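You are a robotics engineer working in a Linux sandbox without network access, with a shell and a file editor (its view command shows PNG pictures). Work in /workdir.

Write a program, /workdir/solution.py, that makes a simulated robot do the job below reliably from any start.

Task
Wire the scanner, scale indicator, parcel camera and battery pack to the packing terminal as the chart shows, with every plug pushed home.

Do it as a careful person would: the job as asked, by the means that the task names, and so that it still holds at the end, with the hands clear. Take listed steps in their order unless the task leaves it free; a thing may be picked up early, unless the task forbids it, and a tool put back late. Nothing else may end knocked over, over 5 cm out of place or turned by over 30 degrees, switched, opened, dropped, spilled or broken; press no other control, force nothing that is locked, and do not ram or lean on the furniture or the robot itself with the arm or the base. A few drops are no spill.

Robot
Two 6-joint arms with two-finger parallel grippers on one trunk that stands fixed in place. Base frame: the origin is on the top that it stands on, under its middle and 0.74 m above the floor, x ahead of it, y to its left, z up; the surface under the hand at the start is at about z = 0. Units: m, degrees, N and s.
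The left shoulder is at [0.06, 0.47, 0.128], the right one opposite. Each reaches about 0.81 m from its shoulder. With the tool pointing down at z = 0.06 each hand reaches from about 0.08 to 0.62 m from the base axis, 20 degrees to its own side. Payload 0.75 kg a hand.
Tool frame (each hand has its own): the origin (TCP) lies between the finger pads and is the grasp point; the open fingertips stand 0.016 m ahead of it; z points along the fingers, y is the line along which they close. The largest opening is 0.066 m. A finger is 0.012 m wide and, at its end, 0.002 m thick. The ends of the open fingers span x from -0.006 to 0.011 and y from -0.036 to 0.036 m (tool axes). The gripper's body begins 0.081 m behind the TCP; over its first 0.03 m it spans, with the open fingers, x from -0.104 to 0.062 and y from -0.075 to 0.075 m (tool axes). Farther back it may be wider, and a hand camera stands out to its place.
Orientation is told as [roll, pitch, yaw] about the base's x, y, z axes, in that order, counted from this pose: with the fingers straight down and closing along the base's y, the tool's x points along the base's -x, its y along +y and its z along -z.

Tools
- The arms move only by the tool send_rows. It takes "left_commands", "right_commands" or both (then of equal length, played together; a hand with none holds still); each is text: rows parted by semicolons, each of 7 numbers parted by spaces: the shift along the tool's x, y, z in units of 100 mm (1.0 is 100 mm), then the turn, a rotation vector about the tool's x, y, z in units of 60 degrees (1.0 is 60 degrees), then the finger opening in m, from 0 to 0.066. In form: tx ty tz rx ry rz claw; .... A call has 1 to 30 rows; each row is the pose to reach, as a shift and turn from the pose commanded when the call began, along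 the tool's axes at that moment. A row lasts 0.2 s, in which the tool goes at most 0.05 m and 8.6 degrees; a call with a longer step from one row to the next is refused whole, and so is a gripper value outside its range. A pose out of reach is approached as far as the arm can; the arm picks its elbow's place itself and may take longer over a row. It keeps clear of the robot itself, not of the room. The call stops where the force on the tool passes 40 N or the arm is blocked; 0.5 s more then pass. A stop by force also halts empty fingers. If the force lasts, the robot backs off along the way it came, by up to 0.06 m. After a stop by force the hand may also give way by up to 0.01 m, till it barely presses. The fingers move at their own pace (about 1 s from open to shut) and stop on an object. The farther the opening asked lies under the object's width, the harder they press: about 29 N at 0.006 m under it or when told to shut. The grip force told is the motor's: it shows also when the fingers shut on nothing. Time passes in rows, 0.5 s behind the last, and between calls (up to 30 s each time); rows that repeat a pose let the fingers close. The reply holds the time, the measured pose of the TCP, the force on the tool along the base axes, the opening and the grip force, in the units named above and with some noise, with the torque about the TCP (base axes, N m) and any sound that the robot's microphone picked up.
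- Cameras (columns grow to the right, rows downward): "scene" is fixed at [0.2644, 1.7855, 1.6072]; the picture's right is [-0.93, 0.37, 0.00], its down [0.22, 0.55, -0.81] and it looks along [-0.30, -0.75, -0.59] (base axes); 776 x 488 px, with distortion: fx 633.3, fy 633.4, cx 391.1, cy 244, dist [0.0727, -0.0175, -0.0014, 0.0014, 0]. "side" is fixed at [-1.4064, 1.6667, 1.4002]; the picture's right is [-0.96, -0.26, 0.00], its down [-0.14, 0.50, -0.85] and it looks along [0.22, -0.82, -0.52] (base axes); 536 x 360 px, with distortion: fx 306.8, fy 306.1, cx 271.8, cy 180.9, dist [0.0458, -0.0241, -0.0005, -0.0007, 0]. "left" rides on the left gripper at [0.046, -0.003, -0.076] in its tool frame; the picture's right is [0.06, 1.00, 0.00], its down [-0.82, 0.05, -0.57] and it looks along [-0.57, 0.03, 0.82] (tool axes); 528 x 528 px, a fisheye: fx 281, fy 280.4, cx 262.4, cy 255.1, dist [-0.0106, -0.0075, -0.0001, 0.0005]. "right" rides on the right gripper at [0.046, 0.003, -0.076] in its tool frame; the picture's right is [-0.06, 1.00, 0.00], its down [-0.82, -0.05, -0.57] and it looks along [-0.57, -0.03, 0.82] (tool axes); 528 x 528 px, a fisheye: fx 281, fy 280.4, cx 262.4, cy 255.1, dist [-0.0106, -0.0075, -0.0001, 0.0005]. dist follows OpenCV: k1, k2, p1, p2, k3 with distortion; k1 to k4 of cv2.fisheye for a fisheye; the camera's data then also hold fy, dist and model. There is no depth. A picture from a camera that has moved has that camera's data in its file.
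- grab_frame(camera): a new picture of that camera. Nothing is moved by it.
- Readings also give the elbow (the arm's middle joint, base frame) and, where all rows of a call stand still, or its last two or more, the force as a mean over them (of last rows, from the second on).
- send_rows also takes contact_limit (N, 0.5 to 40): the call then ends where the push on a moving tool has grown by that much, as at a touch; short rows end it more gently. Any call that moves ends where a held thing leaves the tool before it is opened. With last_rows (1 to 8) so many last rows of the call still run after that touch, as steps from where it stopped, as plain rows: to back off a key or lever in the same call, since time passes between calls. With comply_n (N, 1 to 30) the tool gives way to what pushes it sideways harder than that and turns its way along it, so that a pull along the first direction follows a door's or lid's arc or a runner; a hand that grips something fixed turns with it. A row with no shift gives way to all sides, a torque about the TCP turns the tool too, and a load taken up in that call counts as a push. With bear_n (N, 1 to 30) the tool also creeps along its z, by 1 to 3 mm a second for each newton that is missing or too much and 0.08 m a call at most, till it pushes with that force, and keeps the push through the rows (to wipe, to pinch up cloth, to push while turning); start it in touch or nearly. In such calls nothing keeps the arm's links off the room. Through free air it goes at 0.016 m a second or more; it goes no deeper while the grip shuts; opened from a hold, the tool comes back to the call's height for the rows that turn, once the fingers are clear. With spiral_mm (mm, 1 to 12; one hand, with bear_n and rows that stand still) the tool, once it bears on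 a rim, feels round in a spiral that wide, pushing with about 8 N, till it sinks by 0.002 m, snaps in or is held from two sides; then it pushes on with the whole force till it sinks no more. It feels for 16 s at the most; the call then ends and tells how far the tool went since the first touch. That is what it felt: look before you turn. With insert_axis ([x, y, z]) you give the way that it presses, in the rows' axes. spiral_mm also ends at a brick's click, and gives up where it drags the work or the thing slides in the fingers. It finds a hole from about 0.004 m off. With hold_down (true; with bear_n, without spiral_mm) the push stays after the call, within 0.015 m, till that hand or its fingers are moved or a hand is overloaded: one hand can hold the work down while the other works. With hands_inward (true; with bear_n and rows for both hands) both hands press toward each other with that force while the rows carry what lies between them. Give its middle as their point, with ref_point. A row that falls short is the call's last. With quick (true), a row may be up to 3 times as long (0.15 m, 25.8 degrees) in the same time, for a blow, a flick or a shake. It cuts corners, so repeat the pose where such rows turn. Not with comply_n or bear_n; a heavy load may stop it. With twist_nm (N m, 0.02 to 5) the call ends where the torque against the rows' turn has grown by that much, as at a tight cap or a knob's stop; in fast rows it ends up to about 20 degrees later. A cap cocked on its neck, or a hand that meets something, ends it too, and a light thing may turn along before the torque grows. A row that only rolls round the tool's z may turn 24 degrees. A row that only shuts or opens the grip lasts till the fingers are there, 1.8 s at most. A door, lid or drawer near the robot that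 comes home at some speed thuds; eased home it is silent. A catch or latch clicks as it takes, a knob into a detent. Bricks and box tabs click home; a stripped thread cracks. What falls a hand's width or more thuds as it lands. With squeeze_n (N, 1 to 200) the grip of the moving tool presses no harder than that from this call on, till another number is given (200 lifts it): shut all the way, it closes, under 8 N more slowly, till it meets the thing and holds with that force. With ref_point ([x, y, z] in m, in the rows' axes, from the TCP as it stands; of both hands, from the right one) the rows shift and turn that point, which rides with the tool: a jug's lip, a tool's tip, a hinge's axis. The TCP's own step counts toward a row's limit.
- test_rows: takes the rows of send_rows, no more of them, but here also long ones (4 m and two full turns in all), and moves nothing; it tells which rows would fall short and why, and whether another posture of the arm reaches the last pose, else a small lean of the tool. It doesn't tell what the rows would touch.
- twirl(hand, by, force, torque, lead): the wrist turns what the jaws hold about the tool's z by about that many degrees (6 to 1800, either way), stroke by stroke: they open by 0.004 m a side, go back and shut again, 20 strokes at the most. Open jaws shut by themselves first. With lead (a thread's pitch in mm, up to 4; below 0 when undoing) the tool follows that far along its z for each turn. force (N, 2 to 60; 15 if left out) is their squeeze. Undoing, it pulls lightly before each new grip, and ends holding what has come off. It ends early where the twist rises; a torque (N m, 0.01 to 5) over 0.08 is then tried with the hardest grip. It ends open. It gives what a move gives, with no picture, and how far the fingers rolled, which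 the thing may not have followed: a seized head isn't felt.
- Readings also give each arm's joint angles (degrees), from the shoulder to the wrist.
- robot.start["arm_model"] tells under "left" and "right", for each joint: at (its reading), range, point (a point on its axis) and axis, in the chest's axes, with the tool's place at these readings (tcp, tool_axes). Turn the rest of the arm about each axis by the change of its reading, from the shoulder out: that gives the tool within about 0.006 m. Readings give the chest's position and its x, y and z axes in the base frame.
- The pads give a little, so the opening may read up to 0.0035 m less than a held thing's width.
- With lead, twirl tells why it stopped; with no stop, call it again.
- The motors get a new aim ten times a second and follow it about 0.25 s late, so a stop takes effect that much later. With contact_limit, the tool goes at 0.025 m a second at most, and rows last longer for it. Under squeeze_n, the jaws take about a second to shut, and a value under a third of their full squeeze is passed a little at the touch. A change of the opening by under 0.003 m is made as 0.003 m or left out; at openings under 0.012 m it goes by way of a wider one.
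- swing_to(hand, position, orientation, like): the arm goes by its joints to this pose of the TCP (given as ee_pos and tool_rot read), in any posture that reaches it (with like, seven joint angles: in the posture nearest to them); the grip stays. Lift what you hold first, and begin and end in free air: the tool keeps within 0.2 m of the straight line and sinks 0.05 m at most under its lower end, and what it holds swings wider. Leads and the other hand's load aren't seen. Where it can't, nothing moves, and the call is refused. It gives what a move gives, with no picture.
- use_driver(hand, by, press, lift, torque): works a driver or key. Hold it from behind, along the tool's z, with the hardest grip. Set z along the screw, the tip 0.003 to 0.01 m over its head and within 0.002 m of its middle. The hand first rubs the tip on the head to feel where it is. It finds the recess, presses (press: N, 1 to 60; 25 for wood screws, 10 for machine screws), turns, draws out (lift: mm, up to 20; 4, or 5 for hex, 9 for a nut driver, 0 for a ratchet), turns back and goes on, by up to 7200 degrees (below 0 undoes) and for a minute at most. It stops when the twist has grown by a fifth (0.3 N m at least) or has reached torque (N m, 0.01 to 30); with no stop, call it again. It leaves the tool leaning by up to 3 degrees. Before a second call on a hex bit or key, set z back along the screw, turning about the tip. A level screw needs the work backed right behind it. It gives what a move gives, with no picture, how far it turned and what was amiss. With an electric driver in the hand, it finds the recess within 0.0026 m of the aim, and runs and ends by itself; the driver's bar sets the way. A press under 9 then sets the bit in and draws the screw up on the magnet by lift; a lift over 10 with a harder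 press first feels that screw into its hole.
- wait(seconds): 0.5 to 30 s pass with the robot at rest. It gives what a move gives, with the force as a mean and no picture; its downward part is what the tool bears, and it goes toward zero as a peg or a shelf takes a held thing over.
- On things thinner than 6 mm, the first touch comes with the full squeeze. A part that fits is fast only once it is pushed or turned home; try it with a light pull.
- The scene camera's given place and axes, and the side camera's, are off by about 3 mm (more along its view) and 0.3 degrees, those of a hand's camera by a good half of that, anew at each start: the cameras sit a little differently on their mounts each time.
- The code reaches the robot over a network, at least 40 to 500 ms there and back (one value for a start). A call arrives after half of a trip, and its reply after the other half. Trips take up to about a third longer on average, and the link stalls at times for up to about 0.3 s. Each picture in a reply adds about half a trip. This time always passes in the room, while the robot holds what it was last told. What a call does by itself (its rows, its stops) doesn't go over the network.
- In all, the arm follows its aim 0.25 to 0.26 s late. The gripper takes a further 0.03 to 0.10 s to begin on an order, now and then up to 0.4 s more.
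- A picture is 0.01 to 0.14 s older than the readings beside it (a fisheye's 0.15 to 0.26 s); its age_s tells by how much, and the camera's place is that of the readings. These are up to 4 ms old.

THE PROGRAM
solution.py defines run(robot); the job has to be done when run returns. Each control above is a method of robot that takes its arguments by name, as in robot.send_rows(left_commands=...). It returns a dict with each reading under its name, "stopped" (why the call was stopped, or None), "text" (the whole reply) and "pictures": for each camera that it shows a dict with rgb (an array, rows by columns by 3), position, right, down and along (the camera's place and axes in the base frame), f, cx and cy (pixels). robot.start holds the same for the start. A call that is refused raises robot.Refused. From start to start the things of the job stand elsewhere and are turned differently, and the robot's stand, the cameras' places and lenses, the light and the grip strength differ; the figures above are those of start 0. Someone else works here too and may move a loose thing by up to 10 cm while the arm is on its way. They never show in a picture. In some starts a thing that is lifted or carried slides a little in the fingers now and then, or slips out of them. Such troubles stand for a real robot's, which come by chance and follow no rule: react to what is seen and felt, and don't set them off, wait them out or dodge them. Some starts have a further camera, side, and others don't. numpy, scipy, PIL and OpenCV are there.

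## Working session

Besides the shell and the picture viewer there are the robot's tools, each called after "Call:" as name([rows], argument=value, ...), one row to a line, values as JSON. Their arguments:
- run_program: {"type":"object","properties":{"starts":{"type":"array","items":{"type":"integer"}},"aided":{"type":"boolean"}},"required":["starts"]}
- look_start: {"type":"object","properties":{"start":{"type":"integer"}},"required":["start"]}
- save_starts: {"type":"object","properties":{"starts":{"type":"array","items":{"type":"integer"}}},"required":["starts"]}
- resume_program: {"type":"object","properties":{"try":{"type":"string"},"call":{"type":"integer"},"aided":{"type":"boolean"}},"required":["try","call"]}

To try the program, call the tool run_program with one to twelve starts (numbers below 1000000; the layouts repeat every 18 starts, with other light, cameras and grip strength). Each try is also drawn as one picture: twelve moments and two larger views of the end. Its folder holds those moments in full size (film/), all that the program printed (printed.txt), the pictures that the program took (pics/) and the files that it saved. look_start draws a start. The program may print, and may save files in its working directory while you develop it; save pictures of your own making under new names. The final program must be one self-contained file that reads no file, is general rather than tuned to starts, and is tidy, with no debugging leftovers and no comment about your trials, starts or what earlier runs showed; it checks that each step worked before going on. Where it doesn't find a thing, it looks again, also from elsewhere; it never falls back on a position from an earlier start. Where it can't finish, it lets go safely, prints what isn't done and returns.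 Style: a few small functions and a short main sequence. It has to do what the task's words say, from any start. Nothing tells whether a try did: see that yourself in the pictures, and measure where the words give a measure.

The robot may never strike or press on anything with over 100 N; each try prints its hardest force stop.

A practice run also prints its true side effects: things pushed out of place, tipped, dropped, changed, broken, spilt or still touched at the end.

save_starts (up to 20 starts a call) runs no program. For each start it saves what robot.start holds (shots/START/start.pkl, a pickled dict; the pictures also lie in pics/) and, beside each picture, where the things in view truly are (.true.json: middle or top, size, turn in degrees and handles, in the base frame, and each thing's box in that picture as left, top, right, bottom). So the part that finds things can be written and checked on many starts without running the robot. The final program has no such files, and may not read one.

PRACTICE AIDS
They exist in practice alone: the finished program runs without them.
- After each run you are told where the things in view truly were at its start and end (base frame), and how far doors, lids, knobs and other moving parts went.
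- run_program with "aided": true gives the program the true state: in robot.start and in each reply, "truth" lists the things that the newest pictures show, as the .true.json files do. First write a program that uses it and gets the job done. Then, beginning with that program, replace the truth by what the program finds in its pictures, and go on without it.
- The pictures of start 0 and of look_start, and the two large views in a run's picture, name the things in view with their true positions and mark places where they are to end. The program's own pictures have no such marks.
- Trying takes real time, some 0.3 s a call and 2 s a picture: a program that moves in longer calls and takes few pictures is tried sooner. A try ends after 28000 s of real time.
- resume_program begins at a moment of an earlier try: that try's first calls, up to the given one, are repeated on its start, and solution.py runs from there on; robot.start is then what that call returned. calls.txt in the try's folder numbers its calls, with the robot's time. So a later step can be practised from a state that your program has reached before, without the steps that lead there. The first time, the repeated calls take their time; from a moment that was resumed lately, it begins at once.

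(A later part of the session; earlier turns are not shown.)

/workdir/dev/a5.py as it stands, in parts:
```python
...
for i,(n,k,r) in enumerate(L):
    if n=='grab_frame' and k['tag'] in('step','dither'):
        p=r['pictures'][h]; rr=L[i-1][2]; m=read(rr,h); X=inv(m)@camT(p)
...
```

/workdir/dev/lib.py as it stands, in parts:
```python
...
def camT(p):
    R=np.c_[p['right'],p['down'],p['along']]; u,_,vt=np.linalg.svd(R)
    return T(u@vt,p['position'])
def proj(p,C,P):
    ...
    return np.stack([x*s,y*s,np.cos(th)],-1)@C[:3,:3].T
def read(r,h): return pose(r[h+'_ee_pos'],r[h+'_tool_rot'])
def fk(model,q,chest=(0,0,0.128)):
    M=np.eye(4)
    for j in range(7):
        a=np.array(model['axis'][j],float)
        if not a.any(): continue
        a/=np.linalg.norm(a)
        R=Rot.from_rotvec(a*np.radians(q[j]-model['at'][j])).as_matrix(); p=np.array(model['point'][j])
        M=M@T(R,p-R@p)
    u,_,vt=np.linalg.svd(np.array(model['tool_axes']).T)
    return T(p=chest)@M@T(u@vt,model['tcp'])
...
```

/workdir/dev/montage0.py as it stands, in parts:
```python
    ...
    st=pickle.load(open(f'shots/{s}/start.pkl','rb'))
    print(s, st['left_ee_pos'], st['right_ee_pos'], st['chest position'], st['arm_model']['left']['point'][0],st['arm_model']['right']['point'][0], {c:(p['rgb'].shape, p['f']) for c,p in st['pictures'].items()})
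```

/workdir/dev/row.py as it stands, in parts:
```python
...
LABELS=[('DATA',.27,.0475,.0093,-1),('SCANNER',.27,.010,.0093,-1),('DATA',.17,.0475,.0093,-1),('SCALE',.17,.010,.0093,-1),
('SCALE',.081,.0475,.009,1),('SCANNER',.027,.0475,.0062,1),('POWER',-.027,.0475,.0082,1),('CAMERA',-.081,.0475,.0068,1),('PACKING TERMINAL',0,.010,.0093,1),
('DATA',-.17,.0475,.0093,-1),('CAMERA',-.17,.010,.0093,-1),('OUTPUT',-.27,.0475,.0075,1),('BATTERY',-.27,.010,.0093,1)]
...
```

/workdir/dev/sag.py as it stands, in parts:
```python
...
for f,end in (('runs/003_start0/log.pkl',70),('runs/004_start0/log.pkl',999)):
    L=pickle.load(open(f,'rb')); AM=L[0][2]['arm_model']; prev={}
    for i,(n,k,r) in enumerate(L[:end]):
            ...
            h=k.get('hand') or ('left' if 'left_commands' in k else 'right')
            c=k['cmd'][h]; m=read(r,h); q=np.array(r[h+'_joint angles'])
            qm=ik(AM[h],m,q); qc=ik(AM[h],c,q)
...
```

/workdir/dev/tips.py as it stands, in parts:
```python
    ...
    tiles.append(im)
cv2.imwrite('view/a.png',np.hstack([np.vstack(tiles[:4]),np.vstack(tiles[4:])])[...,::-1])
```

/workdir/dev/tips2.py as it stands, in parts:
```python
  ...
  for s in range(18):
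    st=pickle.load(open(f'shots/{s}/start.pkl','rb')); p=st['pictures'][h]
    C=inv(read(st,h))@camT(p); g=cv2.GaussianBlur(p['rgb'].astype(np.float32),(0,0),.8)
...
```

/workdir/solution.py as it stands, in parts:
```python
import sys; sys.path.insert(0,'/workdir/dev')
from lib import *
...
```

```bash
cd /workdir; cat > dev/core.py <<'E'
from functools import lru_cache

import cv2
import numpy as np
from scipy.spatial.transform import Rotation

MM, DEG = 0.001, np.pi / 180
DOWN = np.diag([-1.0, 1.0, -1.0])
SOCKET_Z = 30 * MM
LABELS = [  # text, y, z, letter height (mm), +1 for light print and -1 for dark
    ("DATA", 264.3, 46.7, 8.65, -1), ("SCANNER", 264.8, 10.7, 8.47, -1),
    ("DATA", 164.6, 46.7, 8.65, -1), ("SCALE", 164.9, 10.75, 8.47, -1),
    ("SCALE", 75.0, 46.8, 8.25, 1), ("SCANNER", 25.0, 46.8, 5.61, 1),
    ("POWER", -25.1, 46.85, 7.43, 1), ("CAMERA", -74.8, 46.9, 6.42, 1),
    ("PACKING TERMINAL", -0.2, 10.75, 8.48, 1),
    ("DATA", -165.0, 46.75, 8.65, -1), ("CAMERA", -164.8, 10.8, 8.47, -1),
    ("OUTPUT", -264.7, 46.8, 6.84, 1), ("BATTERY", -265.0, 10.85, 8.7, 1)]
MOUTHS = [  # y, width, height (mm), round, rimmed
    (265, 13.2, 5.5, 0, 0), (165, 4.6, 4.6, 1, 0), (75, 5.4, 5.4, 1, 1), (25, 14.0, 6.5, 0, 1),
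    (-25, 7.4, 7.4, 1, 1), (-75, 13.7, 10.0, 0, 1), (-165, 13.0, 9.3, 0, 0), (-265, 7.4, 7.4, 1, 1)]
GLYPHS = {  # advance, left and right end of the ink, where a capital is 1409 high
    "A": (1479, 51, 1425), "B": (1479, 137, 1386), "C": (1479, 84, 1423), "D": (1479, 137, 1393),
    "E": (1366, 137, 1286), "G": (1593, 84, 1467), "I": (569, 137, 432), "K": (1479, 137, 1460),
    "L": (1251, 137, 1188), "M": (1706, 137, 1569), "N": (1479, 137, 1341), "O": (1593, 84, 1507),
    "P": (1366, 137, 1296), "R": (1479, 137, 1437), "S": (1366, 59, 1286), "T": (1251, 23, 1229),
    "U": (1479, 123, 1353), "W": (1933, 2, 1931), "Y": (1366, 35, 1333), " ": (569, 0, 0)}
KERNING = {"AT": -152, "TA": -152, "PA": -152, "RY": -76}
INK_STEP = 0.06 * MM


# ---------------------------------------------------------------- poses and cameras

def frame(position=(0, 0, 0), rotation=np.eye(3)):
    pose = np.eye(4)
    pose[:3, :3], pose[:3, 3] = rotation, position
    return pose


def inverse(pose):
    return frame(-pose[:3, :3].T @ pose[:3, 3], pose[:3, :3].T)


def turn(vector):
    return cv2.Rodrigues(np.asarray(vector, float))[0]


def step(twist):
    """The pose that a shift and a rotation vector lead to."""
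    return frame(twist[:3], turn(twist[3:]))


def between(a, b):
    """Shift and rotation vector from pose a to pose b, in a's axes."""
    d = inverse(a) @ b
    return np.r_[d[:3, 3], Rotation.from_matrix(d[:3, :3]).as_rotvec()]


def apply(pose, points):
    return np.asarray(points) @ pose[:3, :3].T + pose[:3, 3]


def square(columns):
    u, _, vt = np.linalg.svd(np.transpose(columns))
    return u @ vt


def tool_pose(position, angles):
    return frame(position, Rotation.from_euler("xyz", angles, degrees=True).as_matrix() @ DOWN)


def slopes(function, x, delta=1e-6):
    """A function's value and its Jacobian at x."""
    value = function(x)
    return value, np.array([(function(x + d) - value) / delta for d in np.eye(len(x)) * delta]).T


class View:
    """A fisheye picture of a hand camera; pose is where the camera is held to be."""

    def __init__(self, picture):
        self.rgb = picture["rgb"].astype(np.float32)
        self.grey = self.rgb.mean(2)
        self.focal = np.array([picture["f"], picture["fy"]])
        self.centre = np.array([picture["cx"], picture["cy"]])
        self.bend = np.r_[np.asarray(picture["dist"])[::-1], 1.0]
        self.pose = frame(picture["position"], square([picture[k] for k in ("right", "down", "along")]))

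    def project(self, points, pose=None):
        pose = self.pose if pose is None else pose
        p = (np.asarray(points) - pose[:3, 3]) @ pose[:3, :3]
        radius = np.hypot(p[..., 0], p[..., 1]) + 1e-12
        angle = np.arctan2(radius, p[..., 2])
        scale = angle * np.polyval(self.bend, angle ** 2) / radius
        return p[..., :2] * scale[..., None] * self.focal + self.centre

    def shows(self, pixels):
        size = self.grey.shape[0]
        return ((np.linalg.norm(pixels - size / 2, axis=-1) < 0.53 * size)
                & (pixels.min(-1) > 4) & (pixels.max(-1) < size - 5))

    @staticmethod
    def sample(image, pixels):
        return cv2.remap(image, pixels.astype(np.float32), None, cv2.INTER_CUBIC)


# ---------------------------------------------------------------- print on the device fronts

def letter_strokes(letter):
    sheet = np.zeros((400, 400), np.uint8)
    cv2.putText(sheet, letter, (40, 340), cv2.FONT_HERSHEY_SIMPLEX, 12, 255, 1)
    points = np.argwhere(sheet)[:, ::-1]
    return (points - (points.min(0) + points.max(0)) / 2) / np.maximum(np.ptp(points, axis=0), 1)


def draw_word(text, height):
    """A word in bold type, centred in its picture, and each letter's ends from that centre."""
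    unit = height / 1409
    starts = np.cumsum([0] + [GLYPHS[c][0] + KERNING.get(text[i:i + 2], 0) for i, c in enumerate(text)])
    ends = np.array([np.add(GLYPHS[c][1:], x) for c, x in zip(text, starts)]) * unit
    ends -= (ends[0, 0] + ends[-1, 1]) / 2
    half = (np.array([ends[-1, 1], height / 2]) / INK_STEP + 100).astype(int)
    sheet = np.zeros(2 * half[::-1] + 1, np.float32)
    for letter, (left, right) in zip(text, ends):
        if letter != " ":
            size = [max(right - left - 295 * unit, 0), (1209 if letter in "CGOS" else 1169) * unit]
            at = np.round((letter_strokes(letter) * size + [(left + right) / 2, 0]) / INK_STEP + half)
            sheet[at[:, 1].astype(int), at[:, 0].astype(int)] = 1
    pen = [int(width * unit / INK_STEP) | 1 for width in (290, 240)]
    return cv2.dilate(sheet, cv2.getStructuringElement(cv2.MORPH_ELLIPSE, pen)), ends


class Mark:
    """A patch of a device front whose place in the row's frame is known."""

    def __init__(self, ink, y, z, size, offset=0.0):
        self.ink, self.size, self.offset = ink, np.array(size), offset
        self.point = np.array([0, y - offset, z])

    @lru_cache(None)
    def template(self, grain):
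        width, height = (self.size / grain).astype(int) | 1
        across, down = np.meshgrid(np.arange(width) - width // 2, np.arange(height) - height // 2)
        at = np.dstack([across * grain + self.offset, down * grain]) / INK_STEP
        soft = cv2.GaussianBlur(self.ink, (0, 0), 0.9 * grain / INK_STEP)
        return View.sample(soft, at + np.array(self.ink.shape[::-1]) // 2)

    def find(self, view, reach, least):
        """The pixel at which the mark shows within reach of its expected place, or None."""
        pixels = view.project(self.point + np.array([[0, 0, 0], [0, MM, 0], [0, 0, MM]]))
        seen_grain = MM / np.sqrt(abs(np.linalg.det(pixels[1:] - pixels[0])) + 1e-9)
        if not view.shows(pixels[0]) or seen_grain > 1.6 * MM:
            return None
        grain = (0.3 if seen_grain < 0.42 * MM else 0.5 if seen_grain < 0.8 * MM else 0.8) * MM
        template, spare = self.template(grain), int(reach / grain) + 2
        front = front_picture(view, self.point, np.array(template.shape) // 2 + spare, grain)
        score, shift = summit(cv2.matchTemplate(front, template, cv2.TM_CCOEFF_NORMED))
        return view.project(self.point - np.r_[0, shift] * grain) if score > least else None


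@lru_cache(None)
def marks(whole_words):
    """The labels as whole words, or in pairs of letters together with the sockets' mouths."""
    found = []
    for text, y, z, height, sign in LABELS:
        ink, ends = draw_word(text, height * MM)
        for part in np.array_split(ends, 1 if whole_words else len(text) // 2):
            left, right = part[0, 0], part[-1, 1]
            size = (right - left + 2 * MM, (height + 4) * MM)
            found.append(Mark(ink * sign, y * MM, z * MM, size, (left + right) / 2))
    across, down = np.meshgrid(*[np.arange(-250, 251) * INK_STEP / MM] * 2)
    for y, width, height, is_round, rimmed in [] if whole_words else MOUTHS:
        out = (np.hypot(across, down) - width / 2 if is_round
               else np.maximum(abs(across) - width / 2, abs(down) - height / 2))
        ink = (abs(out) < 0.4) * 1.0 if rimmed else (out < 0) * -1.0
        found.append(Mark(ink.astype(np.float32), y * MM, SOCKET_Z, ((width + 5) * MM, (height + 5) * MM)))
    return found


def front_picture(view, middle, half, grain):
    """The plane of the device fronts seen square on, half = (rows, columns) round its middle."""
    across, down = np.meshgrid(np.arange(-half[1], half[1] + 1), np.arange(-half[0], half[0] + 1))
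    return view.sample(view.grey, view.project(middle - np.dstack([0 * down, across, down]) * grain))


def summit(scores):
    """The best score and its place from the map's middle, to a fraction of a cell."""
    _, best, _, (i, j) = cv2.minMaxLoc(scores)
    if not (0 < i < scores.shape[1] - 1 and 0 < j < scores.shape[0] - 1):
        return 0.0, np.zeros(2)
    fraction = [(a - c) / (2 * (a - 2 * b + c) - 1e-9) for a, b, c in (scores[j, i - 1:i + 2], scores[j - 1:j + 2, i])]
    return best, np.add([i, j], fraction) - np.array(scores.shape[::-1]) // 2


def fit_camera(view, prior, spread, pairs, noise):
    """Fits the view's pose to (point, pixel) pairs; gives its covariance and the pairs that agree."""
    points, pixels = (np.array(side) for side in zip(*pairs))
    twist, belief = between(prior, view.pose), np.linalg.inv(spread)
    for scale in np.geomspace(8, 2 * noise, 9):
        miss, jacobian = slopes(lambda t: (view.project(points, prior @ step(t)) - pixels).ravel(), twist)
        distance = np.hypot(miss[::2], miss[1::2])
        weight = np.repeat((2 / scale) ** 2 / (1 + (distance / scale) ** 2) ** 2, 2)
        information = belief + (jacobian.T * weight) @ jacobian
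        twist = twist - np.linalg.solve(information, jacobian.T @ (weight * miss) + belief @ twist)
    view.pose = prior @ step(twist)
    return np.linalg.inv(information), int((distance < 4 * noise).sum())


def register(view, spread):
    """Corrects the view's pose by the print that it shows; gives the covariance and the marks used."""
    prior, left, agreed = view.pose, spread, 0
    doubt = 3 * np.sqrt(np.trace(spread[:3, :3]) + 0.02 * np.trace(spread[3:, 3:]))
    stages = [(True, min(doubt, 25 * MM), 0.55, 1.0)] if doubt > 8 * MM else []
    for whole_words, reach, least, noise in stages + [(False, 5 * MM, 0.75, 0.4), (False, 1.5 * MM, 0.78, 0.2)]:
        pairs = [(mark.point, mark.find(view, reach, least)) for mark in marks(whole_words)]
        pairs = [pair for pair in pairs if pair[1] is not None]
        left, agreed = fit_camera(view, prior, spread, pairs, noise) if pairs else (spread, 0)
    if agreed < 3:
        view.pose, left, agreed = prior, spread, 0
    return left, agreed


# ---------------------------------------------------------------- arm geometry and calibration

class Chain:
    """Kinematics of one arm in the base frame, with joint angles in radians."""

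    def __init__(self, model, chest):
        self.used = [i for i, axis in enumerate(model["axis"]) if any(axis)]
        axes = np.array(model["axis"])[self.used]
        self.axes = axes / np.linalg.norm(axes, axis=1)[:, None]
        self.points = np.array(model["point"])[self.used] + chest
        self.zero = np.array(model["at"])[self.used] * DEG
        self.limits = np.array(model["range"])[self.used].T * DEG
        self.home = frame(np.add(model["tcp"], chest), square(model["tool_axes"]))

    def links(self, joints):
        poses = [np.eye(4)]
        for axis, point, angle in zip(self.axes, self.points, joints - self.zero):
            rotation = turn(axis * angle)
            poses.append(poses[-1] @ frame(point - rotation @ point, rotation))
        return np.array(poses[1:])

    def forward(self, joints):
        return self.links(joints)[-1] @ self.home

    def jacobian(self, joints, point=(0, 0, 0)):
        """Motion of a point of the tool for each joint: shift and turn in the base's axes."""
        links = self.links(joints)
        axes = np.einsum("jab,jb->ja", links[:, :3, :3], self.axes)
        pivots = np.einsum("jab,jb->ja", links[:, :3, :3], self.points) + links[:, :3, 3]
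        return np.hstack([np.cross(axes, apply(links[-1] @ self.home, point) - pivots), axes]).T

    def solve(self, goal, joints):
        """The joints nearest to the given ones that reach the goal, and whether they do."""
        weights = np.array([1, 1, 1, 0.1, 0.1, 0.1])
        for _ in range(40):
            pose = self.forward(joints)
            miss = (between(pose, goal).reshape(2, 3) @ pose[:3, :3].T).ravel() * weights
            if abs(miss).max() < 2e-6:
                break
            jacobian = self.jacobian(joints) * weights[:, None]
            change = np.linalg.solve(jacobian.T @ jacobian + 1e-5 * np.eye(6), jacobian.T @ miss)
            joints = np.clip(joints + change / max(1, abs(change).max() / 0.3), *self.limits)
        return joints, abs(miss).max() < 0.2 * MM


class Calibration:
    """Kalman filter for the row's place and for how far each arm truly is from its readings."""

    ROW = [15 * MM, 15 * MM, 3 * DEG]
    ARM = np.r_[[1.3 * DEG] * 6, 1.5 * DEG, 2 * DEG, [1.0 * MM] * 3, [0.2 * DEG] * 3, [1.5 * MM] * 3]
    PLAY = np.r_[[0.4 * MM] * 3, [0.2 * DEG] * 3]

    def __init__(self):
        spread = np.r_[self.ROW, self.ARM, self.PLAY, self.ARM, self.PLAY]
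        self.state, self.covariance = np.zeros(len(spread)), np.diag(spread ** 2)
        size = len(self.ARM) + len(self.PLAY)
        self.slots = {hand: np.r_[0:3, 3 + i * size:3 + (i + 1) * size] for i, hand in enumerate(("left", "right"))}

    def row(self):
        return step(np.r_[self.state[:2], 0, 0, 0, self.state[2]])

    def tool(self, arm, joints, values=None):
        """The tool's true pose in the row's frame at these joint readings."""
        v = self.state[self.slots[arm.hand]] if values is None else values
        true = joints + v[3:9]
        true[1:3] += v[9:11] * arm.chain.jacobian(joints)[2, 1:3]
        row = step(np.r_[v[:2], 0, 0, 0, v[2]] - np.r_[v[17:20], 0, 0, 0])
        return inverse(row) @ arm.chain.forward(true) @ step(v[20:26])

    def mount(self, arm, values=None):
        v = self.state[self.slots[arm.hand]] if values is None else values
        return arm.mount @ step(v[11:17])

    def loosen(self, arm, travel):
        """The unmodelled part of the error changes as the arm moves."""
        play, kept = self.slots[arm.hand][-6:], np.exp(-0.05 - travel / (60 * MM))
        self.state[play] *= kept
        self.covariance[play] *= kept
        self.covariance[:, play] *= kept
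        self.covariance[play, play] += (1 - kept ** 2) * self.PLAY ** 2

    def expect(self, arm):
        slots = self.slots[arm.hand]

        def camera(values):
            return self.tool(arm, arm.joints, values) @ self.mount(arm, values)

        pose = camera(self.state[slots])
        gain = np.zeros((6, len(self.state)))
        gain[:, slots] = slopes(lambda values: between(pose, camera(values)), self.state[slots])[1]
        return pose, gain, gain @ self.covariance @ gain.T

    def update(self, arm, view):
        """Places the view in the row's frame and learns from it; gives the marks that it showed."""
        view.pose, gain, spread = self.expect(arm)
        prior = view.pose
        left, agreed = register(view, spread)
        blend = self.covariance @ gain.T @ np.linalg.inv(spread)
        self.state += blend @ between(prior, view.pose)
        self.covariance -= blend @ (spread - left) @ blend.T
        return agreed


def row_guesses(view):
    """Places (x, y) of the row in the base frame at which single labels show in the view, best first."""
    grain, guesses = 1.0 * MM, []
    camera = view.pose[:3, 3]
    for x in camera[0] + np.geomspace(0.1, 0.45, 22):
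        middle = np.array([x, camera[1], SOCKET_Z])
        front = front_picture(view, middle, (60, 300), grain)
        for mark in marks(True):
            score, (across, down) = summit(cv2.matchTemplate(front, mark.template(grain), cv2.TM_CCOEFF_NORMED))
            if score > 0.55 and abs(middle[2] - down * grain - mark.point[2]) < 25 * MM:
                guesses.append((score, x, middle[1] - across * grain - mark.point[1]))
    return [guess[1:] for guess in sorted(guesses, reverse=True)]
E
cat > dev/replay.py <<'E'
import sys; sys.path.insert(0,'/workdir/dev')
from core import *
import pickle,time
np.set_printoptions(precision=2,suppress=True,linewidth=220,sign=' ')
class A:
    def __init__(s,st,h):
        s.hand=h; s.chain=Chain(st['arm_model'][h],st['chest position'])
        s.mount=inverse(tool_pose(st[h+'_ee_pos'],st[h+'_tool_rot']))@View(st['pictures'][h]).pose
        s.read(st)
    def read(s,r):
        s.seen=tool_pose(r[s.hand+'_ee_pos'],r[s.hand+'_tool_rot'])
        s.joints,_=s.chain.solve(s.seen,np.array(r[s.hand+'_joint angles'])[s.chain.used]*DEG)
def replay(f,verbose=True,row=None):
    L=pickle.load(open(f,'rb')); st=L[0][2]; arms={h:A(st,h) for h in('left','right')}; cal=Calibration(); out=[]; first=True
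    for i,(n,k,r) in enumerate(L):
        if 'clock' in r:
            for a in arms.values():
                old=a.seen; a.read(r); d=between(old,a.seen); cal.loosen(a,np.linalg.norm(d[:3])+.1*np.linalg.norm(d[3:]))
        if n=='grab_frame':
            a=arms[k['camera']]; v=View(r['pictures'][a.hand]); t=time.time(); X=inverse(a.seen)@v.pose
            if first:
                g=row or row_guesses(v)[0]; print(g,time.time()-t); cal.state[:2]=g; first=False
            pr=cal.expect(a)[0]; m=cal.update(a,v); d=between(pr,v.pose); dx=between(a.mount,X)
            if verbose: print(i,a.hand[0],k['tag'],m,d[:3]/MM,d[3:]/DEG,cal.state[:3]/[MM,MM,DEG],'mount',dx[:3]/MM,round(time.time()-t,2))
            out.append((i,k['tag'],a.hand,v,cal.row(),r.get('truth')))
    return out,cal
if __name__=='__main__':
    out,cal=replay(sys.argv[1],row=(.415,.07) if len(sys.argv)>2 else None)
    for h in cal.slots:
        v=cal.state[cal.slots[h]]; print(v[3:11]/DEG,v[11:14]/MM,v[14:17]/DEG,v[17:20]/MM)
E
python3 dev/replay.py runs/003_start0/log.pkl 1 | head -42;  python3 dev/replay.py runs/004_start0/log.pkl | (head -4; tail -30)
```

```text
(0.415, 0.07) 1.3113021850585938e-05
4 l near 7 [ 8.9  -0.16  2.36] [-0.71  2.48  1.41] [410.17  65.94  -1.31] mount [ 0.18 -0.17  0.12] 0.39
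6 l far 10 [ 1.09 -0.35 -0.69] [ 0.79 -0.11  0.32] [412.04  67.57  -0.38] mount [ 0.23 -0.06 -0.01] 0.05
8 l near 6 [-0.11  0.33  0.04] [ 0.05 -0.05  0.01] [411.85  67.95  -0.36] mount [-0.24  0.52  0.17] 0.03
10 l far 10 [ 0.37 -1.05 -0.89] [ 0.11 -0.21  0.31] [ 414.19   68.57    0.05] mount [ 0.45  0.15 -0.24] 0.05
12 l near 10 [ 0.06  1.49 -0.06] [-0.08  0.12 -0.14] [ 413.51   69.62    0.02] mount [-0.36 -0.35 -0.03] 0.06
14 l far 7 [-0.42 -0.34 -0.31] [ 0.06 -0.1   0.13] [413.92  68.47  -0.13] mount [-0.   -0.15 -0.22] 0.03
16 l near 13 [ 0.19 -1.14  0.09] [ 0.06 -0.15 -0.02] [414.22  68.31  -0.06] mount [-0.06  0.36 -0.24] 0.07
18 l far 16 [ 0.37 -0.16  0.98] [-0.17  0.05  0.05] [ 413.67   69.79    0.01] mount [-0.24  0.6  -0.05] 0.22
20 l near 15 [ 0.06 -0.57 -0.24] [ 0.11 -0.15  0.04] [ 414.12   69.79    0.09] mount [ 0.23  0.12  0.11] 0.08
22 l far 13 [ 0.37 -0.05  0.18] [-0.04 -0.17  0.01] [ 414.13   69.8     0.09] mount [ 0.15  0.5   0.01] 0.04
24 l near 16 [ 0.39 -0.57 -0.26] [ 0.08 -0.22 -0.04] [ 414.28   69.74    0.13] mount [-0.13  0.33  0.12] 0.07
26 l far 12 [ 0.38 -0.07  0.28] [-0.04 -0.04 -0.01] [ 414.64   69.8     0.15] mount [ 0.23  0.19 -0.15] 0.03
28 l near 16 [ 0.53  0.19 -0.2 ] [ 0.01 -0.08 -0.05] [ 415.02   69.92    0.2 ] mount [ 0.01  0.47  0.04] 0.05
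30 l far 15 [ 0.07 -0.04  0.53] [ 0.01 -0.01  0.04] [ 415.3    70.18    0.21] mount [-0.07  0.33  0.14] 0.08
32 l near 16 [ 0.59  0.25 -0.24] [ 0.13 -0.22 -0.13] [ 415.55   70.22    0.24] mount [ 0.01  0.35  0.22] 0.07
34 l far 19 [ 0.47  0.03  0.37] [-0.07 -0.04 -0.02] [ 415.89   70.37    0.26] mount [-0.25  0.18  0.13] 0.08
36 l near 14 [ 0.26 -0.27 -0.24] [ 0.03  0.   -0.08] [ 416.1    70.43    0.29] mount [-0.52  0.17 -0.16] 0.05
38 l far 12 [ 0.47  0.08  0.63] [-0.06 -0.16 -0.02] [ 416.27   70.66    0.3 ] mount [-0.08  0.18  0.18] 0.04
43 r near 9 [ 0.21 -1.88 -3.05] [ 0.33 -0.43  0.36] [ 417.57   71.67    0.48] mount [-0.04 -1.01  0.11] 0.08
45 r far 6 [-0.44 -1.16 -0.27] [ 0.15 -0.14 -0.15] [ 416.4    70.59    0.31] mount [-0.66 -0.62 -0.38] 0.04
47 r near 9 [-0.39 -0.34 -0.27] [-0.02  0.09  0.05] [ 416.44   71.      0.32] mount [ 0.05 -1.22  0.18] 0.04
49 r far 14 [ 0.29 -0.09  0.49] [-0.29  0.1   0.07] [ 417.3    71.32    0.44] mount [-0.36 -0.87 -0.26] 0.03
51 r near 6 [-0.12  0.16 -0.54] [ 0.03 -0.16  0.01] [ 417.23   71.48    0.43] mount [-0.08 -0.79  0.35] 0.04
53 r far 12 [-0.48  0.12 -0.32] [ 0.12  0.1  -0.16] [ 416.9    71.32    0.38] mount [ 0.38 -0.45  0.22] 0.03
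55 r near 13 [-0.08  0.11 -0.64] [ 0.14 -0.14  0.1 ] [ 416.68   71.5     0.35] mount [ 0.03 -0.86  0.14] 0.05
57 r far 10 [-0.08  0.29 -0.1 ] [ 0.04  0.09 -0.01] [ 416.49   71.26    0.32] mount [ 0.33 -0.47 -0.33] 0.04
59 r near 14 [ 0.25  0.59 -0.05] [-0.01 -0.12  0.03] [ 416.61   71.36    0.34] mount [ 0.17 -0.9   0.29] 0.04
61 r far 16 [ 0.05 -0.    0.03] [ 0.09 -0.02 -0.11] [ 416.52   71.25    0.33] mount [ 0.29 -0.09 -0.41] 0.04
63 r near 15 [ 0.1   0.28 -0.24] [-0.06 -0.09  0.  ] [ 416.62   71.43    0.34] mount [-0.   -0.42 -0.05] 0.04
65 r far 12 [-0.02  0.04 -0.11] [-0.06  0.01  0.05] [ 416.59   71.42    0.34] mount [ 0.35 -0.75  0.3 ] 0.04
67 r near 18 [-0.03  0.19 -0.21] [ 0.1  -0.05  0.01] [ 416.59   71.5     0.34] mount [ 0.16 -0.94 -0.21] 0.04
69 r far 19 [-0.06  0.33 -0.16] [-0.01  0.06 -0.04] [ 416.53   71.49    0.33] mount [ 0.09 -0.06 -0.12] 0.04
71 r near 0 [ 0.  0.  0.] [ 0.  0.  0.] [ 416.53   71.49    0.33] mount [ 0.28 -0.57 -0.02] 0.04
73 r far 0 [ 0.  0.  0.] [ 0.  0.  0.] [ 416.53   71.49    0.33] mount [-0.29 -0.97  0.33] 0.04
75 r near 0 [ 0.  0.  0.] [ 0.  0.  0.] [ 416.53   71.49    0.33] mount [ 0.23 -1.08  0.01] 0.04
77 r far 25 [-0.12  0.05  0.2 ] [-0.04 -0.07  0.13] [ 416.59   71.46    0.34] mount [-0.07 -0.95 -0.06] 0.04
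81 r step0 6 [ 0.12  0.2  -0.23] [-0.04  0.02  0.02] [ 416.64   71.57    0.35] mount [-0.76 -0.97 -0.28] 0.04
83 r step1 6 [-0.12  0.   -0.05] [-0.01  0.06 -0.04] [ 416.63   71.56    0.34] mount [-0.44 -0.77 -0.12] 0.04
85 r step1 6 [-0.09 -0.15 -0.02] [ 0.07 -0.03  0.03] [ 416.61   71.54    0.34] mount [-0.4  -0.87 -0.01] 0.04
87 r step1 7 [-0.08 -0.19 -0.03] [ 0.07 -0.02 -0.02] [ 416.58   71.53    0.34] mount [ 0.41 -0.65  0.05] 0.04
89 r step1 6 [ 0.02  0.16 -0.16] [-0.08  0.07 -0.02] [ 416.61   71.57    0.34] mount [ 0.23 -0.89 -0.27] 0.04
(np.float64(0.41838523544529804), np.float64(0.48210614293813703)) 0.5356183052062988
5 l step 3 [-3.81 -0.15  1.29] [-0.3   0.96  1.19] [421.02 487.4   -0.67] mount [-0.16  0.5   0.2 ] 0.81
7 l step 0 [ 0.  0.  0.] [ 0.  0.  0.] [421.02 487.4   -0.67] mount [ 0.25 -0.02 -0.34] 0.03
9 l step 3 [-1.28 -1.03  1.23] [-0.06  0.31  0.21] [422.38 488.13  -1.02] mount [-0.14  0.56  0.05] 0.03Exception ignored on flushing sys.stdout:
BrokenPipeError: [Errno 32] Broken pipe
```

```bash
cd /workdir; python3 - <<'E'
s=open('dev/core.py').read()
s=s.replace('''    return [guess[1:] for guess in sorted(guesses, reverse=True)]
''','''    return [guess[1:] for guess in sorted(guesses, reverse=True)]


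def find_row(calibration, arm, view):
    """Sets the row's place to the guess that most of the print agrees with; tells if that is enough."""
    tried = []
    for guess in row_guesses(view):
        if len(tried) < 12 and all(np.hypot(*np.subtract(guess, other)) > 20 * MM for _, other in tried):
            calibration.state[:2] = guess
            view.pose, _, spread = calibration.expect(arm)
            tried.append((register(view, spread)[1], guess))
    agreed, calibration.state[:2] = max(tried, default=(0, (0, 0)))
    return agreed >= 9 and calibration.update(arm, view) >= 9
''')
s=s.replace('''            joints = np.clip(joints + change / max(1, abs(change).max() / 0.3), *self.limits)
        return joints, abs(miss).max() < 0.2 * MM
''','''            joints = joints + change / max(1, abs(change).max() / 0.3)
        return joints, abs(miss).max() < 0.2 * MM

    def match(self, pose, joints):
        """The coarsely read joints, refined by the finely read pose."""
        weights = np.array([1, 1, 1, 0.1, 0.1, 0.1]) / (0.1 * MM)
        now = self.forward(joints)
        miss = (between(now, pose).reshape(2, 3) @ now[:3, :3].T).ravel() * weights
        jacobian = self.jacobian(joints) * weights[:, None]
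        return joints + np.linalg.solve(jacobian.T @ jacobian + np.eye(6) / (0.1 * DEG) ** 2, jacobian.T @ miss)
''')
open('dev/core.py','w').write(s)
s=open('dev/replay.py').read()
s=s.replace("s.joints,_=s.chain.solve(","s.joints=s.chain.match(")
s=s.replace("g=row or row_guesses(v)[0]; print(g,time.time()-t); cal.state[:2]=g; first=False","""first=False
                if row: cal.state[:2]=row
                else: print(find_row(cal,a,v),cal.state[:3],time.time()-t)""")
open('dev/replay.py','w').write(s)
E
python3 dev/replay.py runs/004_start0/log.pkl > /tmp/o; head -4 /tmp/o; tail -26 /tmp/o
cat > dev/a6.py <<'E'
from replay import *
out,cal=replay('runs/004_start0/log.pkl',False)
pl=[o for o in out if o[1]=='plug']; tiles=[]
for k,(x,y,yaw,zt) in zip((0,1,2,3),((0.353,0.295,-29,.012),(0.33,0.21,3,.012),(0.314,0.041,-26,.014),(0.327,-0.2,35,.013))):
  for z,j in ((zt,3),(zt/2,3)):
    i,tag,h,v,row,tr=pl[4*k+j]
    P=inverse(cal.row())@step([x,y,z,0,0,yaw*DEG])
    a,b=np.meshgrid(np.arange(-400,401)*1e-4,np.arange(-150,151)*1e-4)
    im=v.sample(v.rgb,v.project(apply(P,np.dstack([a,-b,0*a])))); im=(255*(np.clip(im,0,255)/255)**.7).astype(np.uint8)
    for t in range(0,801,50): cv2.line(im,(t,0),(t,12 if t%100 else 25),(255,0,255),1)
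    for t in range(0,301,50): cv2.line(im,(0,t),(15,t),(255,0,255),1)
    cv2.line(im,(400,0),(400,300),(255,0,255),1)
    tiles.append(im)
cv2.imwrite('view/a.png',np.hstack([np.vstack(tiles[::2]),np.vstack(tiles[1::2])])[...,::-1])
E
python3 dev/a6.py
```

```text
True [ 0.41  0.06 -0.02] 1.7415995597839355
5 l step 21 [-0.06  0.12  0.  ] [ 0.04  0.    0.01] [411.09  64.57  -0.73] mount [-0.16  0.5   0.2 ] 1.79
7 l step 20 [-0.18  0.08  0.06] [ 0.04 -0.24 -0.12] [412.21  64.84  -0.75] mount [ 0.25 -0.02 -0.34] 0.04
9 l step 19 [-0.04 -0.   -0.17] [ 0.04  0.18  0.14] [412.05  65.02  -0.69] mount [-0.14  0.56  0.05] 0.04
126 l plug 4 [-0.96 -0.14  0.53] [-0.13 -0.14 -0.08] [410.84  66.36  -0.62] mount [-0.53  0.02  0.52] 0.04
128 l plug 9 [-0.29  0.97  1.68] [ 0.17 -0.12  0.1 ] [409.51  65.23  -0.47] mount [-0.11  0.38 -0.01] 0.03
130 l plug 10 [ 0.56  0.74  1.38] [-0.08  0.39 -0.05] [410.33  67.74  -0.32] mount [-0.28  0.76  0.74] 0.03
132 l plug 7 [ 0.31 -0.01  0.68] [-0.01 -0.15  0.11] [410.43  67.    -0.42] mount [-0.29  0.69  0.3 ] 0.03
134 l plug 5 [ 0.25 -0.12 -0.07] [ 0.1   0.08 -0.07] [410.14  67.23  -0.42] mount [ 0.17 -0.09  0.88] 0.04
136 l plug 12 [-0.09 -0.37 -0.65] [-0.04 -0.11  0.26] [410.05  67.66  -0.43] mount [ 0.03  0.08 -0.08] 0.03
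138 l plug 16 [-0.28  0.56  0.84] [ 0.01  0.14 -0.26] [410.3   67.54  -0.5 ] mount [-0.28  0.54  0.39] 0.04
140 l plug 10 [ 0.61 -0.45 -0.16] [ 0.07 -0.28  0.33] [410.36  67.38  -0.51] mount [-0.26  0.31  0.24] 0.04
142 l plug 18 [ 0.71 -0.32 -0.55] [ 0.32  0.39 -0.31] [409.65  67.81  -0.42] mount [-0.26  0.31  0.91] 0.04
144 l plug 19 [-0.13  0.15  0.15] [-0.1  -0.38  0.25] [409.35  67.8   -0.47] mount [-0.11  0.21  0.12] 0.04
146 l plug 13 [-0.04 -0.22  0.58] [ 0.02  0.04 -0.13] [409.75  67.93  -0.47] mount [-0.48  0.5   0.57] 0.04
148 l plug 20 [ 0.69 -1.05 -0.11] [-0.03 -0.35  0.27] [409.88  67.17  -0.51] mount [-0.32  0.22  0.4 ] 0.04
152 r plug 14 [  5.44  -7.4  -11.49] [ 0.55 -1.02  0.87] [414.01  70.    -0.01] mount [-0.72 -0.98 -0.03] 0.04
154 r plug 9 [ 0.4  -0.61 -0.22] [ 0.01 -0.19 -0.1 ] [ 414.34   70.21    0.03] mount [-0.88 -0.57 -0.34] 0.03
156 r plug 7 [ 0.21 -0.06  0.08] [ 0.11  0.25  0.03] [ 414.59   70.43    0.06] mount [ 0.29 -0.37  0.14] 0.03
158 r plug 18 [ 0.06 -1.22  0.41] [-0.18 -0.19  0.13] [ 415.55   71.36    0.18] mount [-0.56  0.06 -0.2 ] 0.03
160 r plug 20 [ 0.01  0.08 -0.21] [ 0.24 -0.23  0.22] [ 415.19   71.34    0.14] mount [-0.98 -0.59  0.04] 0.04
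162 r plug 13 [ 0.26 -0.06 -0.2 ] [-0.18  0.03 -0.26] [ 415.23   71.49    0.14] mount [-0.25 -0.54 -0.46] 0.03
164 r plug 17 [ 0.19 -0.29 -0.23] [-0.09  0.07 -0.03] [ 415.38   71.63    0.16] mount [ 0.19  0.24 -0.24] 0.04
166 r plug 25 [-0.02  0.12 -0.05] [-0.13 -0.2   0.2 ] [ 415.39   71.34    0.16] mount [-0.39  0.04 -0.61] 0.04
168 r plug 12 [-0.13  0.06  0.09] [ 0.04  0.07 -0.07] [ 415.34   71.3     0.16] mount [ 0.85 -0.43  0.35] 0.04
170 r plug 18 [ 0.55  0.43  0.04] [-0.13 -0.28  0.08] [ 415.42   71.14    0.17] mount [-0.27 -0.89  0.05] 0.04
172 r plug 11 [-0.33 -0.52 -0.02] [-0.12  0.2  -0.17] [ 415.39   71.07    0.16] mount [ 1.1  -0.75 -0.31] 0.03
174 r plug 14 [-0.19  0.02  0.44] [-0.06 -0.05  0.04] [ 415.51   71.14    0.18] mount [ 0.45 -0.25 -0.49] 0.04
[-0.45 -0.22  0.11  1.11  2.07 -1.14  0.24 -1.4 ] [ 2.21  0.57  0.81] [-0.15  0.13  0.06] [ 0.99 -0.41 -1.18]
[ 0.38 -0.21  0.53 -0.01  0.14  1.09  0.21 -0.19] [ 0.69 -0.64 -0.3 ] [-0.04 -0.08 -0.05] [-0.96  0.22 -0.78]
True [ 0.41  0.06 -0.02] 1.7263293266296387
```

View /workdir/view/a.png

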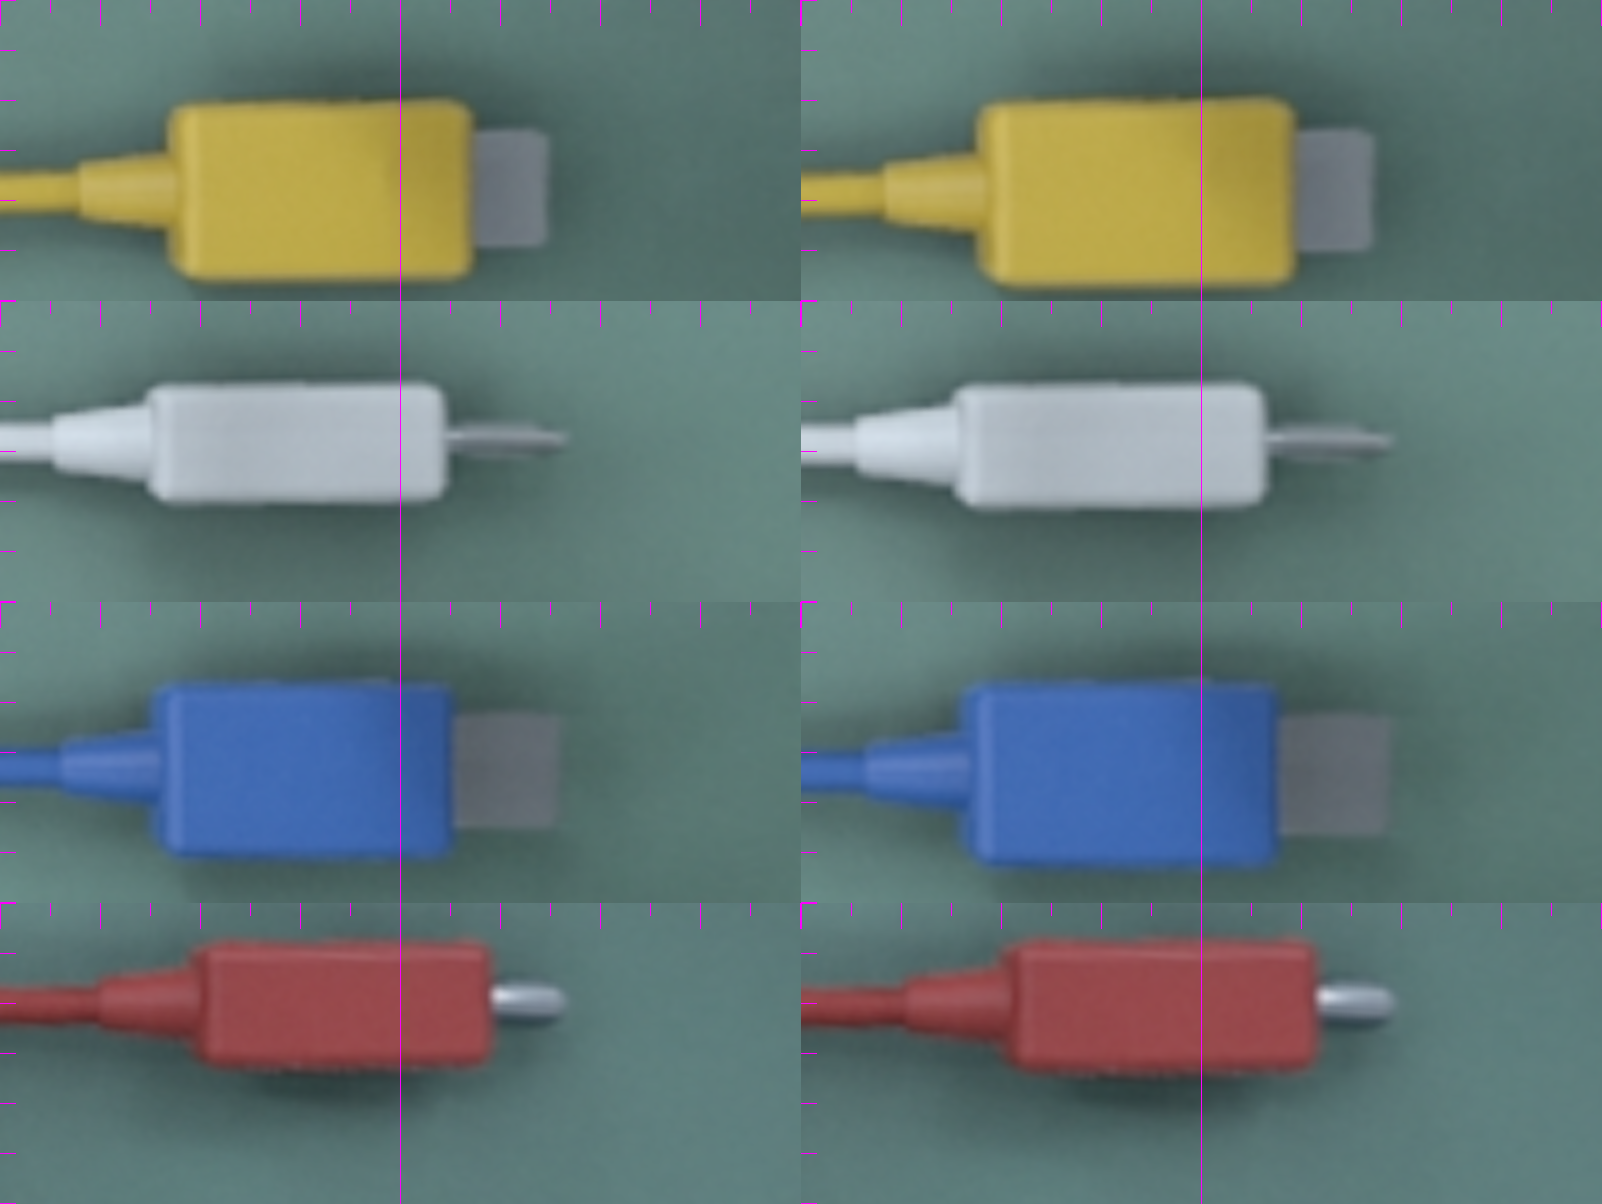

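```bash
cd /workdir; cat > dev/colstat.py <<'E'
from core import *
import pickle,json
np.set_printoptions(precision=2,suppress=True,linewidth=220,sign=' ')
res={}
for s in range(18):
    st=pickle.load(open(f'shots/{s}/start.pkl','rb'))
    for h in('left','right'):
        im=st['pictures'][h]['rgb'].astype(np.float32)
        px=im[10:200,100:430].reshape(-1,3); g=px[(px[:,1]>px[:,0]*1.1)&(px[:,1]>40)]; t=np.median(g,0)
        line=f'{s} {h[0]} table {t}'
        seen=set()
        for th in json.load(open(f'shots/{s}/pics/000_{h}.true.json'))['things']:
            if 'plug' in th['name']:
                b=th['box']; x,y=(b[0]+b[2])//2,(b[1]+b[3])//2-1
                if 110<x<420 and 40<y<185 and th['name'] not in seen:
                    seen.add(th['name']); c=im[y-1:y+2,x-1:x+2].mean((0,1)); line+=f" {th['name'][0]} {c/t}"; res.setdefault(th['name'],[]).append(c/t)
        print(line)
for k,v in res.items(): print(k,np.median(v,0),np.percentile(v,10,0),np.percentile(v,90,0))
E
python3 dev/colstat.py
```

```text
0 l table [  69.  101.   96.] y [ 2.33  1.38  0.56] w [ 2.3   1.7   1.91] b [ 0.45  0.63  1.42]
0 r table [  72.  106.  107.] b [ 0.85  0.9   1.71] r [ 1.86  0.48  0.51]Traceback (most recent call last):
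  File "/workdir/dev/colstat.py", line 14, in <module>
    b=th['box']; x,y=(b[0]+b[2])//2,(b[1]+b[3])//2-1
      ~~^^^^^^^
KeyError: 'box'
```

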